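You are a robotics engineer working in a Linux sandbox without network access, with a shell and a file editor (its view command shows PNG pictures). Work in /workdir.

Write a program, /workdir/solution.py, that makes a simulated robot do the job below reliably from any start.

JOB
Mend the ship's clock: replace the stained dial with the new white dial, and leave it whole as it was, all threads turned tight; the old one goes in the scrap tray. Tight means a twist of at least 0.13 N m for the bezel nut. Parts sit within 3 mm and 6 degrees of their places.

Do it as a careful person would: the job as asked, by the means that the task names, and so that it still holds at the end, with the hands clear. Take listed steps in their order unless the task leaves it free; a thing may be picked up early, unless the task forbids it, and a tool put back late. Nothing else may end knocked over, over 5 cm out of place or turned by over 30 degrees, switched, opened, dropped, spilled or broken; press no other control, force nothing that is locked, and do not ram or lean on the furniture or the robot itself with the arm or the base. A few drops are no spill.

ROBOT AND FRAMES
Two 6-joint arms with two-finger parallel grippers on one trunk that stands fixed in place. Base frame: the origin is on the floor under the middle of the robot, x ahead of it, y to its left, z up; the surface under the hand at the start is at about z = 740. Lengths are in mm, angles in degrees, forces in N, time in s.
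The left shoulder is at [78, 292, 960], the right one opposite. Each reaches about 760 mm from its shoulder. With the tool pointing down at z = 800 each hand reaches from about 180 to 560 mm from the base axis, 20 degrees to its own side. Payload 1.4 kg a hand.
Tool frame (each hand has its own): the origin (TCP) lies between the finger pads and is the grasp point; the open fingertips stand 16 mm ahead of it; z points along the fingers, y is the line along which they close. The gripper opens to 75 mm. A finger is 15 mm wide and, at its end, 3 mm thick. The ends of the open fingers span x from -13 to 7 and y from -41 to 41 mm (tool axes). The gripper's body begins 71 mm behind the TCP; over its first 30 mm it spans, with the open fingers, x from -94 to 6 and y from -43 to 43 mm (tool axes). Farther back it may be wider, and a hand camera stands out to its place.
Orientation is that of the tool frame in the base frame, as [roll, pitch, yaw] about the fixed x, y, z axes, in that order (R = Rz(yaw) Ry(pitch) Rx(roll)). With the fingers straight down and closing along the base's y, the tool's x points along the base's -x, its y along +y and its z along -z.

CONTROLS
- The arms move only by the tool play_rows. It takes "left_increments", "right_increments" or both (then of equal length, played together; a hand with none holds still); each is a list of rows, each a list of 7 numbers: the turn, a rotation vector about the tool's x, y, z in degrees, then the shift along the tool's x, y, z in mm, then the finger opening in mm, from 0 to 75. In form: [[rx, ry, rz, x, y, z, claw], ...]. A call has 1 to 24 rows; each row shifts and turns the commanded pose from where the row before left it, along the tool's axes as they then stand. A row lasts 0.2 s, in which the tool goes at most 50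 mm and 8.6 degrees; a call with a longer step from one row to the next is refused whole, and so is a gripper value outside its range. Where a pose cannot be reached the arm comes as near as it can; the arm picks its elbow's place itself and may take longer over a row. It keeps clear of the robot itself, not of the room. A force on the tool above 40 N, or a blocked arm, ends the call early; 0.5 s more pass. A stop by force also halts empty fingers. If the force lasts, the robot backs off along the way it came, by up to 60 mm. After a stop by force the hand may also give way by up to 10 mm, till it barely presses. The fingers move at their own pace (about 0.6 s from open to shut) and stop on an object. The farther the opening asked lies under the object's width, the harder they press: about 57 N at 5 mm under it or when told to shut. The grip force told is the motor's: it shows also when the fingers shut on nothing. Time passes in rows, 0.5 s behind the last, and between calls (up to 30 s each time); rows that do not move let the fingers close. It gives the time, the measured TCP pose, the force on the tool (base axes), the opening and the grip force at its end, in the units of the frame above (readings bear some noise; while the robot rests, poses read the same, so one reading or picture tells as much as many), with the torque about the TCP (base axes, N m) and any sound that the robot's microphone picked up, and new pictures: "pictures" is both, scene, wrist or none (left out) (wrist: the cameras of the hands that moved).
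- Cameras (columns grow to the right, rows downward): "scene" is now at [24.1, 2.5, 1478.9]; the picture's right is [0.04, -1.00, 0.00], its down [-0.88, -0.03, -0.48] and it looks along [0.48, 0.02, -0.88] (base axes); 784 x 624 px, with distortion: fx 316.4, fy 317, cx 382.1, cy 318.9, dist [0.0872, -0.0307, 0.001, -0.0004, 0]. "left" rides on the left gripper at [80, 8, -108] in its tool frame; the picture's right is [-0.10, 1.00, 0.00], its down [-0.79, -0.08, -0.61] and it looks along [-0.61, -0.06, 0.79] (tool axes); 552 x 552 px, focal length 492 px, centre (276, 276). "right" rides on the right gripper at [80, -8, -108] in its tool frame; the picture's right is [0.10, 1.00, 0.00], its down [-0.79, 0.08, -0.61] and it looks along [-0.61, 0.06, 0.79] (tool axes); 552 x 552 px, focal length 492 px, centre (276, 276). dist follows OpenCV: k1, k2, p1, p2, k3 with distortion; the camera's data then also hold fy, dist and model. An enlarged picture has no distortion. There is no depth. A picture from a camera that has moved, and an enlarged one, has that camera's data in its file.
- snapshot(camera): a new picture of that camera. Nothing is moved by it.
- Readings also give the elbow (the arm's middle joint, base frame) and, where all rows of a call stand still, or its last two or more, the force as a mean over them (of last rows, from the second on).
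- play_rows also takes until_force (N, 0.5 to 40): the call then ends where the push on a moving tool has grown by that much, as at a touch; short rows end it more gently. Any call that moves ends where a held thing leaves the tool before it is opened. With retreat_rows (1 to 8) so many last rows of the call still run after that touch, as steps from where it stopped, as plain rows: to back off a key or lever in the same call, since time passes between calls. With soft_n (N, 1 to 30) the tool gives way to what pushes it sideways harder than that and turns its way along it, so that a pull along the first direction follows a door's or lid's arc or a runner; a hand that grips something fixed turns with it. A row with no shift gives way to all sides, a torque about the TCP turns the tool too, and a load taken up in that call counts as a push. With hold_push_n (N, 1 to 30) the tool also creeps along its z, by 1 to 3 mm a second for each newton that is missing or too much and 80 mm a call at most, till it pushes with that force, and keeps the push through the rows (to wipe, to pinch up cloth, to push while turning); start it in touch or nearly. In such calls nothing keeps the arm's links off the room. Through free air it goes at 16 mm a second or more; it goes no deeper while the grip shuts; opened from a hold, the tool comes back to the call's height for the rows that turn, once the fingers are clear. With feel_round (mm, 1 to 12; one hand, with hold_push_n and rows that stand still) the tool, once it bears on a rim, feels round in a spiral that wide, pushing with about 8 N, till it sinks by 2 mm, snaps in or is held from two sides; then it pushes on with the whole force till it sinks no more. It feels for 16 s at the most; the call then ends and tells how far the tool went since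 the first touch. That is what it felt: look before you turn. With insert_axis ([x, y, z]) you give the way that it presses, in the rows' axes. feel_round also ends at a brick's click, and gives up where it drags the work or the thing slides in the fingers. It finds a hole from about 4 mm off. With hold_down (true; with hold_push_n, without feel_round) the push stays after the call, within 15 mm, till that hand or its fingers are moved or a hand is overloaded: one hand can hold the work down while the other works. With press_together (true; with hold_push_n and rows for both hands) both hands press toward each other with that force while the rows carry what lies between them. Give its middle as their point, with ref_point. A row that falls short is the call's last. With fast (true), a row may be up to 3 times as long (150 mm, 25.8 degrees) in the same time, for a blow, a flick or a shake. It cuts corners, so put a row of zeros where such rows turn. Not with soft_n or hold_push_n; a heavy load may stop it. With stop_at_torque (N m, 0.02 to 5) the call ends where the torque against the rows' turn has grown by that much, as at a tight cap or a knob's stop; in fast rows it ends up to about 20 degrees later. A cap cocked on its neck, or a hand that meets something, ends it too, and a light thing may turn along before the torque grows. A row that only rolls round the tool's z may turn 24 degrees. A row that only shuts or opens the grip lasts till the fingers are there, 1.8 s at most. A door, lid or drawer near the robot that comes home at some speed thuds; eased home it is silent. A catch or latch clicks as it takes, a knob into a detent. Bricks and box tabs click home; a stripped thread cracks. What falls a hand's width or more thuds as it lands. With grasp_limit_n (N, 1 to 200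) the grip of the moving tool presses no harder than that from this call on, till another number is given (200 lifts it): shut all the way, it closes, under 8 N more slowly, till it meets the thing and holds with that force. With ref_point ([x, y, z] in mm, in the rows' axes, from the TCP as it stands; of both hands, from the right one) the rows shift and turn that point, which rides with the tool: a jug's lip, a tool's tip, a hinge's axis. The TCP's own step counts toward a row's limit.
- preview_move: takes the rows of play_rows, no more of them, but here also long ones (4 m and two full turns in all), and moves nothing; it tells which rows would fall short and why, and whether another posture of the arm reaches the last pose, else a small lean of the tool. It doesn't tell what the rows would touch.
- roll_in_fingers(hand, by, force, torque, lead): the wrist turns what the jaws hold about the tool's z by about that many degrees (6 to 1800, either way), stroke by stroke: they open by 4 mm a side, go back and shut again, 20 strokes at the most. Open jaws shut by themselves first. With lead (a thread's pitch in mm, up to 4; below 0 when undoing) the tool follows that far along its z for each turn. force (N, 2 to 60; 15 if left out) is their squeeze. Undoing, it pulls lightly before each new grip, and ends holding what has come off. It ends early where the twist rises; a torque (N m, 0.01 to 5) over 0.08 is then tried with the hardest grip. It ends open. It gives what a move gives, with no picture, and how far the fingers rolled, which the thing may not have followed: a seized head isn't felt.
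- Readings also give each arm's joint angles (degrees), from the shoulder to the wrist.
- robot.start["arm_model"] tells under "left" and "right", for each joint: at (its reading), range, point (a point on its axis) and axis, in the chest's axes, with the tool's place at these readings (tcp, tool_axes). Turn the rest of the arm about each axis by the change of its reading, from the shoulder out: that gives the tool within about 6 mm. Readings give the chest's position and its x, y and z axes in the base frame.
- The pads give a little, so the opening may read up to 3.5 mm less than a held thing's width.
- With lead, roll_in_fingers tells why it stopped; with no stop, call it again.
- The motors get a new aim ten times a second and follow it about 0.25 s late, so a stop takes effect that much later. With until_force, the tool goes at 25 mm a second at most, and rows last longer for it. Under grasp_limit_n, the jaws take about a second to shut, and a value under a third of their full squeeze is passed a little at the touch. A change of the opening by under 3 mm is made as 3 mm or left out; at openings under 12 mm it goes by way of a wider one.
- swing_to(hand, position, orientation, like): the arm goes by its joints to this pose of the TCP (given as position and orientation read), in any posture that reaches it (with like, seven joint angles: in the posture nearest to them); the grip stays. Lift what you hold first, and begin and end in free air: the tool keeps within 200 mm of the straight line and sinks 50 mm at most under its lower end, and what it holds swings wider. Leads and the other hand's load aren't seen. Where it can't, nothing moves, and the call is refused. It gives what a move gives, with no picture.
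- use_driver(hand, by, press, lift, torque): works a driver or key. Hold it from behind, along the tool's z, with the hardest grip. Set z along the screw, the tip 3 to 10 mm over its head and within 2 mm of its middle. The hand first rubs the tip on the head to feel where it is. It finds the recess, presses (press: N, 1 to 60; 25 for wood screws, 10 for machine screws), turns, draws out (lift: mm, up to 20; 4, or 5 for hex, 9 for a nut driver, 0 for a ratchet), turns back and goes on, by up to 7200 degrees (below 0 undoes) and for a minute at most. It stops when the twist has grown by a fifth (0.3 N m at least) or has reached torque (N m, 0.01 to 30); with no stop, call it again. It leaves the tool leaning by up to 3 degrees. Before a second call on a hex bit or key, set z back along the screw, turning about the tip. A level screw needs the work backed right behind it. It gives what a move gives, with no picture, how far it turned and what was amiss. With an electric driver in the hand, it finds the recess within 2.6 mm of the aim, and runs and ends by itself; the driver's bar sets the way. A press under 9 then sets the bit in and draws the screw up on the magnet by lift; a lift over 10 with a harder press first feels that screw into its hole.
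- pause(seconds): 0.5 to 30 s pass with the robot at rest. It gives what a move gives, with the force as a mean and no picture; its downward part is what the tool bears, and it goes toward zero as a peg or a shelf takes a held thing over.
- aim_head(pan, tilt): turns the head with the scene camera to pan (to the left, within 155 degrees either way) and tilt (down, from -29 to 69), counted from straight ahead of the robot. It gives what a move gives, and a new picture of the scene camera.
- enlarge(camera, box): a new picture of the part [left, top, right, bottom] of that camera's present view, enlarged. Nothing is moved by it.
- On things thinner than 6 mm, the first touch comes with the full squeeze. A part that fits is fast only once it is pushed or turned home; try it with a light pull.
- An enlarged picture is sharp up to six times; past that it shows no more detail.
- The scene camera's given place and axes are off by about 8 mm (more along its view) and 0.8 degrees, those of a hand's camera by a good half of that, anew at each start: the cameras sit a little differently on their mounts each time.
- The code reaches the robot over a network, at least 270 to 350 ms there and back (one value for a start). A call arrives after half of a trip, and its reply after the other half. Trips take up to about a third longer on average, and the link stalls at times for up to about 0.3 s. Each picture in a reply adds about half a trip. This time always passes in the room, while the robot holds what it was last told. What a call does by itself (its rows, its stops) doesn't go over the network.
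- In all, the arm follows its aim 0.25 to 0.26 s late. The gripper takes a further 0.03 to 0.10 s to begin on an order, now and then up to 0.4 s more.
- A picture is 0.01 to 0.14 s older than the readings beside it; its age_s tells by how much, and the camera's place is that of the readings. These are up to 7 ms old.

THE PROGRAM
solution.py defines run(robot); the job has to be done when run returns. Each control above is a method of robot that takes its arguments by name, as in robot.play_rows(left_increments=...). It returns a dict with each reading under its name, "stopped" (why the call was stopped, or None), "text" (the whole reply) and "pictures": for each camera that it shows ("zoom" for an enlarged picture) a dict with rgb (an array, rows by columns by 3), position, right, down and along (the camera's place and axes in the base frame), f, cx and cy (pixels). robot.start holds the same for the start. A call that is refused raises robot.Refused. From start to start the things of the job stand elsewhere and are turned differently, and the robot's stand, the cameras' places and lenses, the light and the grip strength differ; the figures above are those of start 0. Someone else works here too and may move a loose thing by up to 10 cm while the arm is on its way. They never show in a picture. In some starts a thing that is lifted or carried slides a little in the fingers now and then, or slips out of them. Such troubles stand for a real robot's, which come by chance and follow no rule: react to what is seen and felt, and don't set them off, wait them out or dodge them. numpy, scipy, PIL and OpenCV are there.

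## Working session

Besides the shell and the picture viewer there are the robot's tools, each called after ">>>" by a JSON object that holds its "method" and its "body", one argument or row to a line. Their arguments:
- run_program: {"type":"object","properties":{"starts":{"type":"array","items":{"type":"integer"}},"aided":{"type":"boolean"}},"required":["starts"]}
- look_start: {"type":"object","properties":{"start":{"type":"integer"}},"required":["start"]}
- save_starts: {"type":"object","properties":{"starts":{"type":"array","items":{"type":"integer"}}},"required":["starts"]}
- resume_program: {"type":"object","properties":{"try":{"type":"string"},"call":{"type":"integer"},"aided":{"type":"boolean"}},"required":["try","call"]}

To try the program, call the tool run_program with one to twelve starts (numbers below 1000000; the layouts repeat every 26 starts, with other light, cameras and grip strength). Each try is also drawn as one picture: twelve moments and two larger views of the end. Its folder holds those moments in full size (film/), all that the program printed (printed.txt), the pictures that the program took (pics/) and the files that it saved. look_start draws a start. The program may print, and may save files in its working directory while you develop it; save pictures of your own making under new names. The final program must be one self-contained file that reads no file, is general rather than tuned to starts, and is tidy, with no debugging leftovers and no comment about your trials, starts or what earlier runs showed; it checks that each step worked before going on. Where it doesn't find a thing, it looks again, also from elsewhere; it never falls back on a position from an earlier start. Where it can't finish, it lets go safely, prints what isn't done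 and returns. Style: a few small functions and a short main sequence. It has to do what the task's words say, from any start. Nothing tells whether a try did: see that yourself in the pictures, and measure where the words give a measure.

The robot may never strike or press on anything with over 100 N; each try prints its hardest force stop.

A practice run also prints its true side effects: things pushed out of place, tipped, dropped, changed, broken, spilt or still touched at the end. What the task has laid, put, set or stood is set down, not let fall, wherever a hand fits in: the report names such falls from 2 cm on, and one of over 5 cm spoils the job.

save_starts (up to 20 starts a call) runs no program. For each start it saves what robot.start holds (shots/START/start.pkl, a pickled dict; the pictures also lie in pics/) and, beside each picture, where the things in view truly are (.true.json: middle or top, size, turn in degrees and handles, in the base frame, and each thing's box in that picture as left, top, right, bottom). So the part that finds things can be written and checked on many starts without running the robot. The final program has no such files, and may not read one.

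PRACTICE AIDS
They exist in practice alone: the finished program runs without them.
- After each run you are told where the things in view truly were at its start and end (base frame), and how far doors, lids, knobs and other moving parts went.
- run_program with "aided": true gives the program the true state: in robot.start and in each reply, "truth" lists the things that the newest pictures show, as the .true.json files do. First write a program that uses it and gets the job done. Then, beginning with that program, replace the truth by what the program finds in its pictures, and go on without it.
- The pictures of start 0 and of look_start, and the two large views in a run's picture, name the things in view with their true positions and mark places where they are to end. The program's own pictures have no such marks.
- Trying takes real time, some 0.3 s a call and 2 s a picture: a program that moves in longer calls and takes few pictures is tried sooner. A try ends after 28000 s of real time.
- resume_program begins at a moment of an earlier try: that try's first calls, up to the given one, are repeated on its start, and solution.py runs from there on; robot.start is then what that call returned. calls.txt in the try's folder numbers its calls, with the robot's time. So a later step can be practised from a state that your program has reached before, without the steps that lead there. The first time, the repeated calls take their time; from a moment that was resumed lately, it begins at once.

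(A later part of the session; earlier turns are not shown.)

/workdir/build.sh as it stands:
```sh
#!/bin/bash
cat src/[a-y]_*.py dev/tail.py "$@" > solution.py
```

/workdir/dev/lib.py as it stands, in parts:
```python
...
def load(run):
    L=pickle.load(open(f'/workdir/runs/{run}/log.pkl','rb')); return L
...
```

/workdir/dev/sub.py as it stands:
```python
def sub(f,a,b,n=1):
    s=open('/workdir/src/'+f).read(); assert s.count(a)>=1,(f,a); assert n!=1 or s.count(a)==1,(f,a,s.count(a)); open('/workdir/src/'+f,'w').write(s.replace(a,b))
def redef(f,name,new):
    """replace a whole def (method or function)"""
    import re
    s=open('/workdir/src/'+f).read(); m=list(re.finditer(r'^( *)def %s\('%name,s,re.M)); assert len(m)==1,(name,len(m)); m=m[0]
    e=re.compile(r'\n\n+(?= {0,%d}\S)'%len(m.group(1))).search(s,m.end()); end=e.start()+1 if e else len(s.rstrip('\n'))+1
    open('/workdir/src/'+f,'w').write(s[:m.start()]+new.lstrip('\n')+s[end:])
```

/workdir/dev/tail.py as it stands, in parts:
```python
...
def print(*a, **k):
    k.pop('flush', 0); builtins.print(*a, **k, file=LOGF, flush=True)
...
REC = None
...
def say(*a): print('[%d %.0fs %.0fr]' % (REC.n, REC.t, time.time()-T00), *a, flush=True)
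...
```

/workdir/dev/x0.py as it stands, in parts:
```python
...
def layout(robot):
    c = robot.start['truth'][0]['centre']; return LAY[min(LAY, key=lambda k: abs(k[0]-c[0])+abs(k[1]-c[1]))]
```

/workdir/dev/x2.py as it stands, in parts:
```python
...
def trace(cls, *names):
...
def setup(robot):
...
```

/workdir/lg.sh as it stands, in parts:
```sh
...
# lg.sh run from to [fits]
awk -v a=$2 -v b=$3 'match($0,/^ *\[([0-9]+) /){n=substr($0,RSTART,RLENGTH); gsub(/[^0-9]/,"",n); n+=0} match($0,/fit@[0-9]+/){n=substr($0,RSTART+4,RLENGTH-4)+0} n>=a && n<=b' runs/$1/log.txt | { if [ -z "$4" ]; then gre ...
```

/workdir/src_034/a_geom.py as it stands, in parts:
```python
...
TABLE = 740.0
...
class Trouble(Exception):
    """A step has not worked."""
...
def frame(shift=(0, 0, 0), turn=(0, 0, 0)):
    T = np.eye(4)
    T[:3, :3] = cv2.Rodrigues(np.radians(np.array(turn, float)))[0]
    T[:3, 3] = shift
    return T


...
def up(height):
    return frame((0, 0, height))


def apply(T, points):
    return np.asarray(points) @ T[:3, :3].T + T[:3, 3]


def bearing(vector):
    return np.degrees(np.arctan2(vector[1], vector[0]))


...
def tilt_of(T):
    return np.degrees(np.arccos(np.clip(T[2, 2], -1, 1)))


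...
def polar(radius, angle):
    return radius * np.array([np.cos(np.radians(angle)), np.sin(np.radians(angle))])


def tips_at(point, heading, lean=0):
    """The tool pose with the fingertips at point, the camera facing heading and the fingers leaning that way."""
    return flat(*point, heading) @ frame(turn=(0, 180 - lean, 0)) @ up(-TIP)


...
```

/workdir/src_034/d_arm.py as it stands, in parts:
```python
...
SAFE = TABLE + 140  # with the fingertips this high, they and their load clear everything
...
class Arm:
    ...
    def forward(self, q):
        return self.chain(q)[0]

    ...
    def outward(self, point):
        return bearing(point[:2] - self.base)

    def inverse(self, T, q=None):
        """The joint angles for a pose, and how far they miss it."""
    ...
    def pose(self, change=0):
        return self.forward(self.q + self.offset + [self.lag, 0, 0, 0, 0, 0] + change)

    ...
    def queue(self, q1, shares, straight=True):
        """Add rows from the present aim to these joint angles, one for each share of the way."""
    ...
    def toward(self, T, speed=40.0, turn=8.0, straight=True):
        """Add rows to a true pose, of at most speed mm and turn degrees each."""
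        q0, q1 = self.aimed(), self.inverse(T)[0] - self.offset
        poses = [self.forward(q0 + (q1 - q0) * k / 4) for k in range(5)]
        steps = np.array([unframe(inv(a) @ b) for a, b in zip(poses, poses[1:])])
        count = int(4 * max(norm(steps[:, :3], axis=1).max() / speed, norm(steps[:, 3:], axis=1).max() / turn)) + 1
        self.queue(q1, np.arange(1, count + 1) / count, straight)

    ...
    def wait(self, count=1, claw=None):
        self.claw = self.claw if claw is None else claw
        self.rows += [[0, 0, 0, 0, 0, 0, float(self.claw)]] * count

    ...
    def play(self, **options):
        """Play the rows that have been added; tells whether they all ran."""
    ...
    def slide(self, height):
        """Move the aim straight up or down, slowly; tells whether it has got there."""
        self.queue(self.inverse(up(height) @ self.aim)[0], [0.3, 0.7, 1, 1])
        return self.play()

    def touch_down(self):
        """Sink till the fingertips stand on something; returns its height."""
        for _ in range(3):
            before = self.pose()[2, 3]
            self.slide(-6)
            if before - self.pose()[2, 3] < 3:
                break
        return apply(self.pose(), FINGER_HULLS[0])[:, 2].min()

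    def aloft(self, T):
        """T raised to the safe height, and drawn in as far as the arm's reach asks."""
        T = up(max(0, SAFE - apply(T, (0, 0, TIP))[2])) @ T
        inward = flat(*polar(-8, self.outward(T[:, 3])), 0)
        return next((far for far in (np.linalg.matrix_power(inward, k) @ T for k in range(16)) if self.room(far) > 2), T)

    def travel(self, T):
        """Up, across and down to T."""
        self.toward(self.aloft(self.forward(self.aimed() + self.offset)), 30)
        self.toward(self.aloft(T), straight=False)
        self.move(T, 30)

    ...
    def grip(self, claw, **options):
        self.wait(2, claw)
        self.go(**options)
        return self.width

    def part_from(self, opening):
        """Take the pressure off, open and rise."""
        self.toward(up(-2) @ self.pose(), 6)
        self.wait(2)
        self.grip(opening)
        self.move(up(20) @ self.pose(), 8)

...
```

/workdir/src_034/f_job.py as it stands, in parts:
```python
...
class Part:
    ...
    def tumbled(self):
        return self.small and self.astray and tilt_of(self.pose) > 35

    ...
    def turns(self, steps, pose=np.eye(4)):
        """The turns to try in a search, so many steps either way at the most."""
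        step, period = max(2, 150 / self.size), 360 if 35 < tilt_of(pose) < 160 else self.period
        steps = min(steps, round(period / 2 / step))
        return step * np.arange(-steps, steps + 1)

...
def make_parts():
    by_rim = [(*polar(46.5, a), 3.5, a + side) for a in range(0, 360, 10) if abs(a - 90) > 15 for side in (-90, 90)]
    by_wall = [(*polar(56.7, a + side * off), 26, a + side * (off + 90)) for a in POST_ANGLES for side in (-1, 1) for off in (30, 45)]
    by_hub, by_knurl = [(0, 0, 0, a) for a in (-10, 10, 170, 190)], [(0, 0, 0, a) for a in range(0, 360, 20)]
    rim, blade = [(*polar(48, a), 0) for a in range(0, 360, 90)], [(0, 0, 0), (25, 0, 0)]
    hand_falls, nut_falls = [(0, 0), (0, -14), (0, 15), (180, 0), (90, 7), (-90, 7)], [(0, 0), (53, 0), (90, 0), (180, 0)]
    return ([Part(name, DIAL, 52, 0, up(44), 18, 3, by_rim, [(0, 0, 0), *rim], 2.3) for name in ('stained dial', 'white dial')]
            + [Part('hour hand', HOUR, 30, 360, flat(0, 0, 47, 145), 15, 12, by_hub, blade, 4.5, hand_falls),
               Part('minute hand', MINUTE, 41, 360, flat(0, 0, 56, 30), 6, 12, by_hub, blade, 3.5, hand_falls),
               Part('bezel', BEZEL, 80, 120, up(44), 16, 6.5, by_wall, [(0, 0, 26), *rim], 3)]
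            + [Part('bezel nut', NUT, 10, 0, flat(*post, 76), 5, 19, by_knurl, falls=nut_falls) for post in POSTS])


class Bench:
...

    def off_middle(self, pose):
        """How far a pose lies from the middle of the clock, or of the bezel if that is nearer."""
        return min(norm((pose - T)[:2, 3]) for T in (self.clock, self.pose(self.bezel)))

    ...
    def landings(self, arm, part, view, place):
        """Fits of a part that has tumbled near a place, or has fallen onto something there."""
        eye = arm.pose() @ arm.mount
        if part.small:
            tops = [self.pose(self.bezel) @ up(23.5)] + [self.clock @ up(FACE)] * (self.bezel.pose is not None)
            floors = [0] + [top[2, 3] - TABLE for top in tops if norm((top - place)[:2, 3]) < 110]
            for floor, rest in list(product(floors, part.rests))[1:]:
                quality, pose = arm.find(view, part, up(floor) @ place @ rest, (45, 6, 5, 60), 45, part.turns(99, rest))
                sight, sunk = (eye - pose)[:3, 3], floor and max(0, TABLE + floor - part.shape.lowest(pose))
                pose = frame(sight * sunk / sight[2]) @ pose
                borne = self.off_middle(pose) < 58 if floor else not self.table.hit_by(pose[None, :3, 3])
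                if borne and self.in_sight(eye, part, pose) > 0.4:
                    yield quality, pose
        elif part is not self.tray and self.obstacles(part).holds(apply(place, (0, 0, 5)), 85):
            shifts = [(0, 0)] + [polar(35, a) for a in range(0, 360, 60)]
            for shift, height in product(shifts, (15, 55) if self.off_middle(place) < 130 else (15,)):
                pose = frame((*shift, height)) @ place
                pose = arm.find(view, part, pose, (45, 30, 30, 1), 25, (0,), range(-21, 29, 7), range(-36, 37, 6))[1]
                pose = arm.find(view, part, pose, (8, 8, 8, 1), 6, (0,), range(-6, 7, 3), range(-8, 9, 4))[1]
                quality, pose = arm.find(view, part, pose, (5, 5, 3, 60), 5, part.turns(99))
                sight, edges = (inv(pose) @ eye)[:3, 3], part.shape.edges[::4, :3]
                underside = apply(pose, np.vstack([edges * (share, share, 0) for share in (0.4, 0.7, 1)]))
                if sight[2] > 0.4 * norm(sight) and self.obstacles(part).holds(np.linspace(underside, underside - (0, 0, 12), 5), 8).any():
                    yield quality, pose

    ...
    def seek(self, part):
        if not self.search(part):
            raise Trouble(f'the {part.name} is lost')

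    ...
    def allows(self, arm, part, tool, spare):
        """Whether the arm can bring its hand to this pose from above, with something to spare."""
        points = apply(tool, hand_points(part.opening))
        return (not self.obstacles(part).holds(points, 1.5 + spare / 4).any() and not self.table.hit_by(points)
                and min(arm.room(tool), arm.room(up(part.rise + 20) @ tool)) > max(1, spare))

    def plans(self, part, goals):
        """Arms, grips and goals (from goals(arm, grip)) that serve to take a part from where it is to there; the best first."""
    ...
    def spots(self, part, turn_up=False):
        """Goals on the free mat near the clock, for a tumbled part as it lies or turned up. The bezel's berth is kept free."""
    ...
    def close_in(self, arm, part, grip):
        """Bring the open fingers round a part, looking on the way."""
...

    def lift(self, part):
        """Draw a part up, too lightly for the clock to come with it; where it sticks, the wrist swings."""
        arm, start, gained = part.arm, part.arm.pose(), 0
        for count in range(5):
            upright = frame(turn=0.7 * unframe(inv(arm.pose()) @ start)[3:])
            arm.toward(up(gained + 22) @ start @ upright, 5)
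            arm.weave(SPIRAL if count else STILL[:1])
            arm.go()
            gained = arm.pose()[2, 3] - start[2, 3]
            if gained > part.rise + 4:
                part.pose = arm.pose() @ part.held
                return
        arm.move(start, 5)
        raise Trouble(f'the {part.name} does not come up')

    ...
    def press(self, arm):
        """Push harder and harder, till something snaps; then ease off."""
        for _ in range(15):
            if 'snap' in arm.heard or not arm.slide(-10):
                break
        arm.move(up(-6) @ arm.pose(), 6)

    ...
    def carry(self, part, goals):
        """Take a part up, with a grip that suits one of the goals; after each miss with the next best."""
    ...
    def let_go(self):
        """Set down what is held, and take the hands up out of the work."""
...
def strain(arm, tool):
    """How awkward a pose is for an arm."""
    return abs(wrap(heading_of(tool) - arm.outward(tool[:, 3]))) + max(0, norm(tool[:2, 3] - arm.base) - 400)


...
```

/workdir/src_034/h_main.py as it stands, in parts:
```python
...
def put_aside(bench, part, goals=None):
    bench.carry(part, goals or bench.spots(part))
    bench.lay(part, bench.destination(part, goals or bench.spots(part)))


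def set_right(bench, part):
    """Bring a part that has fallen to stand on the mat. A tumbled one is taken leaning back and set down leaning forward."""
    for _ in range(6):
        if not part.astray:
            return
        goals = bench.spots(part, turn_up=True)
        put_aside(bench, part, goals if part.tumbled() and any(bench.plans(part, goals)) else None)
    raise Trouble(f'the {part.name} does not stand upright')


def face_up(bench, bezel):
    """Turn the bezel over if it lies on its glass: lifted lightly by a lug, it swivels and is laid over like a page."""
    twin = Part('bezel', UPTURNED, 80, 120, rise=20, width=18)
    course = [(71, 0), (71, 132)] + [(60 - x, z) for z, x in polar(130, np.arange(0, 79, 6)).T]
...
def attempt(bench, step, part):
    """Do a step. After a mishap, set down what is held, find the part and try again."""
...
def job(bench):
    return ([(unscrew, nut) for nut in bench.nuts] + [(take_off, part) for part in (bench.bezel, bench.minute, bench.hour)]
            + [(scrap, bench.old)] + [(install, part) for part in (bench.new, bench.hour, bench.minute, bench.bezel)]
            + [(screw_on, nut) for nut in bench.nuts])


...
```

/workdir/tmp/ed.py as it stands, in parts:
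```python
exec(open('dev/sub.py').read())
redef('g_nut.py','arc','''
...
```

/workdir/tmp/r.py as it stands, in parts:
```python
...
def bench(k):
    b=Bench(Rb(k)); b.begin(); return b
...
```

View /workdir/tmp/a.png

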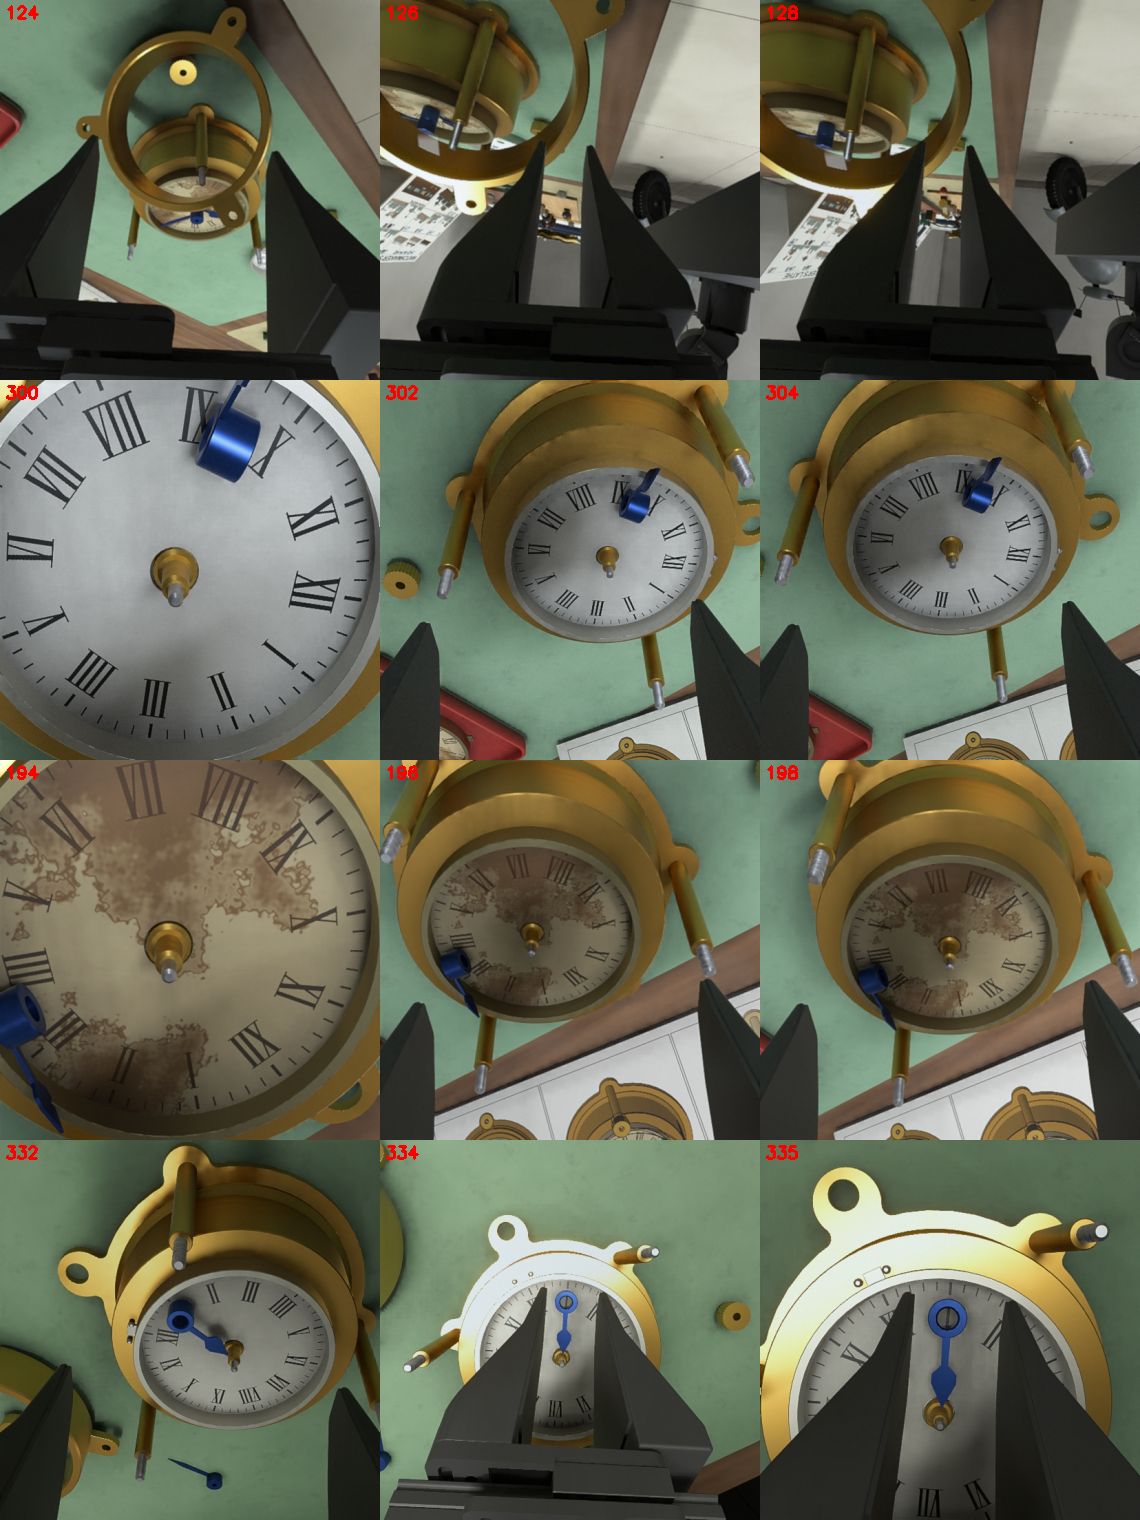

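```bash
cd /workdir && python - <<'E'
import pickle,numpy as np
st,log,F=pickle.load(open('runs/034_start81/log.pkl','rb'))
for n in list(range(125,137))+list(range(202,212)):
    name,k,r=log[n-1]; h='right' if 'right_increments' in k or k.get('camera')=='right' else 'left'
    if name=='play_rows': print(n,h,len(k[h+'_increments']),r[h+'_position'],r[h+'_orientation'],r[h+'_force'],r[h+'_width'],[ (x['centre'],x['tilt']) for x in r.get('truth',[]) if x['name']=='glazed bezel'][:1])
E
grep -B1 -A40 "left the tool; the" runs/0{2[3-9],3[0-4]}_*/log.txt | grep -E "^[^ ]*:[a-z_]+: stopped.*left the tool|SEEK" | awk '/stopped/{p=1; s=$1; next} p&&/SEEK/{print s, $0; p=0}' | sed -E 's/runs\///g; s/\/log.txt//g; s/[0-9_a-z]+-\[[0-9 sr]+\] SEEK//; s/ \[\(.*//' | cut -c1-130
```

```text
125 right 12 [262.8, -44.3, 847.1] [-168.6, 45.5, -89.0] [-0.9, 0.3, 1.4] 17.5 [([323.0, -42.0, 788.0], 44)]
127 right 5 [268.6, -42.4, 848.6] [-177.6, 46.6, -101.7] [-1.0, -0.9, -0.3] 17.5 [([323.0, -42.0, 788.0], 44)]
129 right 5 [274.2, -40.6, 852.5] [172.4, 46.5, -115.6] [-0.7, 0.0, 0.2] 17.5 [([323.0, -42.0, 788.0], 44)]
130 right 5 [283.0, -38.4, 855.0] [162.8, 44.7, -129.1] [-5.4, -2.0, 0.3] 17.5 [([323.0, -42.0, 788.0], 44)]
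131 right 5 [290.3, -35.6, 857.5] [154.5, 41.6, -141.6] [-0.4, -0.4, 0.4] 17.5 [([323.0, -42.0, 788.0], 44)]
132 right 5 [295.7, -32.4, 859.2] [147.7, 37.2, -152.3] [-0.4, 0.0, 0.4] 17.5 [([323.0, -42.0, 788.0], 44)]
133 right 5 [302.8, -31.8, 861.7] [142.4, 32.4, -162.0] [-1.2, 0.5, 0.6] 17.5 [([323.0, -42.0, 788.0], 44)]
134 right 2 [302.7, -31.6, 861.9] [142.4, 32.4, -161.9] [-1.3, 0.0, 0.2] 0.0 [([323.0, -42.0, 788.0], 44)]
135 right 10 [301.7, -31.9, 882.1] [142.5, 32.2, -161.5] [-0.1, -0.3, -0.7] 10.8 [([323.0, -42.0, 788.0], 44)]
136 right 13 [289.3, -357.5, 984.2] [177.8, 3.8, 179.3] [0.5, 0.8, -1.0] 10.8 [([323.0, -42.0, 788.0], 44)]
202 right 12 [375.7, -55.6, 867.5] [-166.3, 43.5, -87.1] [0.4, -0.6, 2.5] 17.5 [([323.0, -42.0, 788.0], 44)]
204 right 5 [370.4, -56.6, 862.3] [-174.2, 45.0, -98.4] [-1.5, -0.2, 0.4] 17.5 [([323.0, -42.0, 788.0], 44)]
206 right 5 [363.5, -57.9, 857.8] [177.3, 45.3, -110.2] [1.0, 0.2, 0.1] 17.5 [([323.0, -42.0, 788.0], 44)]
207 right 5 [358.6, -59.5, 853.3] [168.8, 44.6, -122.4] [2.8, 2.6, 0.7] 17.5 [([323.0, -42.0, 788.0], 44)]
208 right 5 [352.4, -62.7, 849.1] [160.8, 42.3, -134.0] [1.3, 0.9, 0.7] 17.5 [([323.0, -42.0, 788.0], 44)]
209 right 5 [346.3, -63.8, 843.5] [153.6, 38.9, -144.9] [0.0, 0.5, -0.5] 17.5 [([323.0, -42.0, 788.0], 44)]
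210 right 5 [342.3, -66.4, 838.3] [147.8, 34.8, -154.6] [-0.3, 0.1, 0.6] 17.5 [([323.0, -42.0, 788.0], 44)]
211 right 2 [342.6, -66.4, 838.2] [147.7, 34.8, -154.8] [0.7, 0.2, -0.5] 0.0 [([323.0, -42.0, 788.0], 44)]
024_start20:unscrew:  bezel nut [392.36 128.2  821.  ] yaw -25 tilt 0 home
025_start19:take_off:  minute hand [371.79  21.76 796.  ] yaw -94 tilt 0 home
027_start13:install:  bezel [444.76  40.6  784.  ] yaw -90 tilt 0 home
027_start19:unscrew:  bezel nut [383.02 -48.65 821.  ] yaw -126 tilt 0 home
027_start19:unscrew:  bezel nut [382.42 -48.85 821.  ] yaw -126 tilt 0 home
028_start1:install:  bezel [485.18  58.   791.13] yaw -105 tilt 8 ASTRAY
028_start16:unscrew:  bezel nut [530.79 130.6  821.  ] yaw -94 tilt 0 home
028_start61:take_off:  bezel [463.04 198.45 739.62] yaw -8 tilt 1 
028_start61:install:  bezel [403.85  45.24 784.  ] yaw -48 tilt 0 home
029_start1:unscrew:  bezel nut [500.48  -6.66 820.82] yaw -111 tilt 0 home
029_start13:unscrew:  bezel nut [487.13 -15.15 820.33] yaw -86 tilt 0 home
029_start16:unscrew:  bezel nut [522.33   8.26 820.98] yaw -94 tilt 0 home
029_start16:unscrew:  bezel nut [522.72   9.37 820.99] yaw -93 tilt 0 home
029_start17:unscrew:  bezel nut [550.32 101.45 820.87] yaw -140 tilt 0 home
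029_start5:once:  bezel [234.47 293.41 744.78] yaw -142 tilt 1 
030_start68:unscrew:  bezel nut [426.37 -88.81 749.  ] yaw -99 tilt 91 ASTRAY
030_start69:install:  bezel [367.38 238.91 743.44] yaw -168 tilt 0 
030_start72:unscrew:  bezel nut [504.8   73.97 821.  ] yaw -27 tilt 0 home
030_start72:unscrew:  bezel nut [504.58  74.59 820.91] yaw -26 tilt 0 home
030_start73:scrap:  stained dial [379.94 -73.36 746.04] yaw -86 tilt 10 ASTRAY
034_start100:install:  minute hand [356.42 371.24 736.04] yaw -41 tilt 0 
```

```bash
cd /workdir && n=$(grep -n "do not get down" runs/034_start100/log.txt | cut -d: -f1); grep -E "STEP|SEEK|^screw_on|touch tip|heard|out of reach|take bezel|DONE" runs/034_start100/log.txt | awk '/STEP 1[1-3]/{f=1} f' | sed -E 's/ [0-9]+s [0-9]+r\]/]/; s/ +/ /g; s/ T \[.*//' | cut -c1-210 | head -50
```

```text
[491] STEP 11 screw_on bezel nut
[499] touch tip [345.17 -73.77 12. ] head 23.0 z [0.23 0.15] aim-read [ -4.12 -11.34 -31.4 ] F [-5.4, -5.0, 15.8]
screw_on: the fingers do not get down beside the bezel nut
[502] SEEK bezel nut [347.36 -76.28 740.83] yaw -157 tilt 0 [('bezel nut', [343, -74, 746], 124, 0), ('bezel nut', [462, 184, 746], 99, 0), ('bezel nut', [303, -52, 746], 179, 0)]
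[509] touch tip [343.25 -75.08 -2.72] head 2.6 z [-0.46 -0.4 ] aim-read [-0.57 -6.27 -7.06] F [-1.2, -0.1, 4.0]
[510] take bezel nut rel[ 49.99 -92.85 -83.77 0.09 -0.12 -82.99] h=-83.8 tip [343.51 -75.54 -2.72] head 2.6 z [-0.57 -0.2 ] aim-read [-0.87 -5.77 -7.06] F [-0.35, -0.23, 3.55]
[561] DONE [('clock case', [370, 49, 783], -74, 0), ('bezel nut', [416, -2, 822], 154, 0), ('bezel nut', [462, 184, 746], 99, 0), ('bezel nut', [303, -52, 746], 179, 0)] [419.98 -2.69 816. 0. 0. -74.41]
[561] STEP 12 screw_on bezel nut
[569] touch tip [468.02 184.27 -0.42] head -12.1 z [0.2 0.5] aim-read [ 1.33 0.68 -6.75] F [-1.0, 0.7, 2.5]
[570] take bezel nut rel[-44.95 97.09 -81.49 -0.19 0.3 -97.55] h=-81.5 tip [468.56 185.11 -0.47] head -12.1 z [0.27 0.8 ] aim-read [ 0.83 -0.12 -6.65] F [-0.73, 0.32, 2.55]
[624] DONE [('clock case', [370, 49, 783], -74, 0), ('bezel nut', [416, -2, 822], 156, 0), ('bezel nut', [382, 117, 822], 72, 0), ('bezel nut', [303, -52, 746], 179, 0)] [385.67 116.18 816. 0. 0. -74.69]
[624] STEP 13 screw_on bezel nut
screw_on: the bezel nut is not in its place
[637] SEEK bezel nut [258.07 21.57 742.05] yaw 120 tilt 0 [('bezel nut', [416, -2, 822], 156, 0), ('bezel nut', [382, 117, 822], 72, 0), ('bezel nut', [252, 18, 746], -178, 0)]
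 [638 play_rows] left hand out of reach, approached as far as the arm can: row 14 (row 14: the arm would meet the robot's body; short by 25.0 mm and 0.0 degrees)
screw_on: a pose was out of reach
[652] SEEK bezel nut [253.54 20.02 740.85] yaw 120 tilt 0 [('bezel nut', [416, -2, 822], 156, 0), ('bezel nut', [382, 117, 822], 72, 0), ('bezel nut', [252, 18, 746], -178, 0)]
[659] touch tip [254.8 16.97 3.77] head -119.8 z [-4.02 -7.32] aim-read [-0.79 0.87 -6.35] F [0.5, -0.1, 4.8]
[660] take bezel nut rel[ -1.72 -45.99 -78.33 -0.06 -0.28 -164.82] h=-78.3 tip [253.13 17.43 3.64] head -119.6 z [-4.04 -7.23] aim-read [ 0.91 0.47 -6.25] F [0.5, -0.52, 4.11]
[710] DONE [('clock case', [370, 49, 783], -74, 0), ('bezel nut', [416, -2, 822], 156, 0), ('bezel nut', [382, 117, 822], 72, 0), ('bezel nut', [296, 28, 822], -126, 0)] [298.87 29.19 816. 0. 0. -74.77]
[710] ALL DONE
```

```bash
cd /workdir && cat > tmp/e.py <<'E'
exec(open('dev/sub.py').read())
D,F,H='d_arm.py','f_job.py','h_main.py'
sub(F,"360 if 35 < tilt_of(pose) < 160 else self.period","360 if self.small and 35 < tilt_of(pose) < 160 else self.period")
sub(F,"""    hand_falls, nut_falls = [(0, 0), (0, -14), (0, 15), (180, 0), (90, 7), (-90, 7)], [(0, 0), (53, 0), (90, 0), (180, 0)]
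""","""    hand_falls = [(0, 0), (0, -14), (0, 15), (180, 0), (90, 7), (-90, 7), (90, -15), (-90, -15)]
    nut_falls = [(0, 0), (53, 0), (90, 0), (180, 0)]
""")
sub(F,"""            for floor, rest in list(product(floors, part.rests))[1:]:
""","""            for floor, rest in [(floor, rest) for floor in floors for rest in part.rests if floor or rest[2, 0] < 0.25][1:]:
""")
redef(D,'slide','''    def slide(self, *shift):
        """Shift the aim slowly; tells whether it has got there."""
        self.queue(self.inverse(frame(shift) @ self.aim)[0], [0.3, 0.7, 1, 1])
        return self.play()
''')
sub(D,"self.slide(-6)","self.slide(0, 0, -6)")
sub(F,"arm.slide(-10)","arm.slide(0, 0, -10)")
sub(F,"""    def lift(self, part):
""","""    def coax(self, part):
        \"\"\"Drag a small part that lies awkwardly on the dial or the glass into the open, under closed fingertips.\"\"\"
        hub = part.shape.edges[norm(part.shape.edges[:, :2], axis=1) < 10.5, :3]
        top = (*apply(part.pose, (0, 0, 6))[:2], apply(part.pose, hub)[:, 2].max() + 4)
        tools = [tips_at(top, heading, lean) for lean in (0, 12, 24) for heading in range(0, 360, 20)]
        options = [(arm, tool) for tool, arm in product(tools, self.arms) if self.allows(arm, part, tool, 5)]
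        if not options:
            raise Trouble(f'the {part.name} is out of reach')
        arm, tool = min(options, key=lambda option: strain(*option) - 5 * tilt_of(option[1]))
        self.close_in(arm, part, inv(part.pose) @ tool)
        arm.grip(0)
        arm.touch_down()
        off = (part.pose - self.middle_near(part.pose))[:2, 3]
        way = polar(24, bearing(off) + 15) - off
        for _ in range(2):
            arm.slide(*way * (0.5 + 2 / norm(way)), 0)
        arm.part_from(part.opening)
        part.misses = 0
        self.seek(part)

    def lift(self, part):
""")
redef(F,'off_middle','''    def middle_near(self, pose):
        """The clock, or the bezel if that is nearer."""
        return min((self.clock, self.pose(self.bezel)), key=lambda T: norm((pose - T)[:2, 3]))

    def off_middle(self, pose):
        return norm((pose - self.middle_near(pose))[:2, 3])
''')
redef(H,'set_right','''def set_right(bench, part):
    """Bring a part that has fallen to stand on the mat. A tumbled one is taken leaning back and set down leaning forward."""
    for _ in range(8):
        if not part.astray:
            return
        caught = part.small and part.pose[2, 3] > TABLE + 18 and bench.off_middle(part.pose) < 56
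        goals = bench.spots(part, turn_up=True)
        if caught and (part.misses or not any(bench.plans(part, bench.spots(part)))):
            bench.coax(part)
        else:
            put_aside(bench, part, goals if part.tumbled() and any(bench.plans(part, goals)) else None)
    raise Trouble(f'the {part.name} does not stand upright')
''')
E
python tmp/e.py; python - <<'E'
import glob
exec(''.join(open(f).read() for f in sorted(glob.glob('/workdir/src/[a-y]_*.py'))))
for p in make_parts()[2::3]: print([round(r[2,0],3) for r in p.rests])
E
cat > dev/x9.py <<'E'
def drop(b, part, xy, rng):
    arm = part.arm; way = rng.uniform(0, 360)
    head = arm.outward(xy); off = apply(tips_at((0, 0, 0), head, 0) @ part.held, (0, 0, 0))[:2]
    arm.travel(arm.aloft(tips_at((*(xy - off - polar(6, way)), SAFE), head, 0)))
    arm.toward(up(-rng.uniform(0, 30)) @ arm.aloft(tips_at((*(xy - off - polar(3, way)), SAFE), head, 0)), 8); arm.claw = part.opening
    arm.toward(arm.aloft(tips_at((*(xy - off + polar(8, way)), SAFE), head, 0)), 8); arm.wait(4); arm.play()
    say('DROPPED', part.name, xy); raise Trouble('dropped on purpose')
trace(Bench, 'coax')
def main(robot):
    k = layout(robot); b = setup(robot); rng = np.random.default_rng(k)
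    try:
        for step, part in job(b)[:3 if k % 6 == 3 else 6]: attempt(b, step, part)
        while REC.n < (300 if k % 6 == 3 else 420):
            part = b.nuts[0] if k % 6 == 3 else b.hands[int(rng.random() < .4)]
            todo = [b.clock[:2, 3] + polar(rng.uniform(20, 42), rng.uniform(0, 360))]
            def dropper(b, part):
                if todo:
                    xy = todo.pop(); b.carry(part, b.spots(part)); drop(b, part, xy, rng)
            attempt(b, dropper, part)
        say('ALL DONE'); builtins.print('ALL DONE')
    except Trouble as e: say('GAVE UP', e); builtins.print('GAVE UP', e); b.let_go()
E
./build.sh dev/x0.py dev/x2.py && python dev/fake.py 6 && ./build.sh dev/x0.py dev/x2.py dev/x9.py && python -c "import solution"
```

```text
[np.float64(0.0), np.float64(0.242), np.float64(-0.259), np.float64(0.0), np.float64(-0.122), np.float64(-0.122), np.float64(0.259), np.float64(0.259)]
[np.float64(0.0), np.float64(0.0), np.float64(0.0), np.float64(0.0)]
== 6 bezel0 minul0 hourr0 stair0 whitl0 hourr0 minul0 bezel0 bezer0 bezel0 bezel0   calls 310 pics 188 sim 975 cpu 24
```

```bash
cd /workdir && python - <<'E'
exec(open('dev/sub.py').read())
sub('f_job.py',"""            for floor, rest in [(floor, rest) for floor in floors for rest in part.rests if floor or rest[2, 0] < 0.25][1:]:
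""","""            lies = [(floor, rest) for floor in floors for rest in part.rests if floor or rest[2, 0] < 0.1]  # a rim can prop a blade
            for floor, rest in lies[1:]:
""")
E
./build.sh dev/x0.py dev/x2.py dev/x9.py && python -c "import solution"
```

```text
(no output)
```

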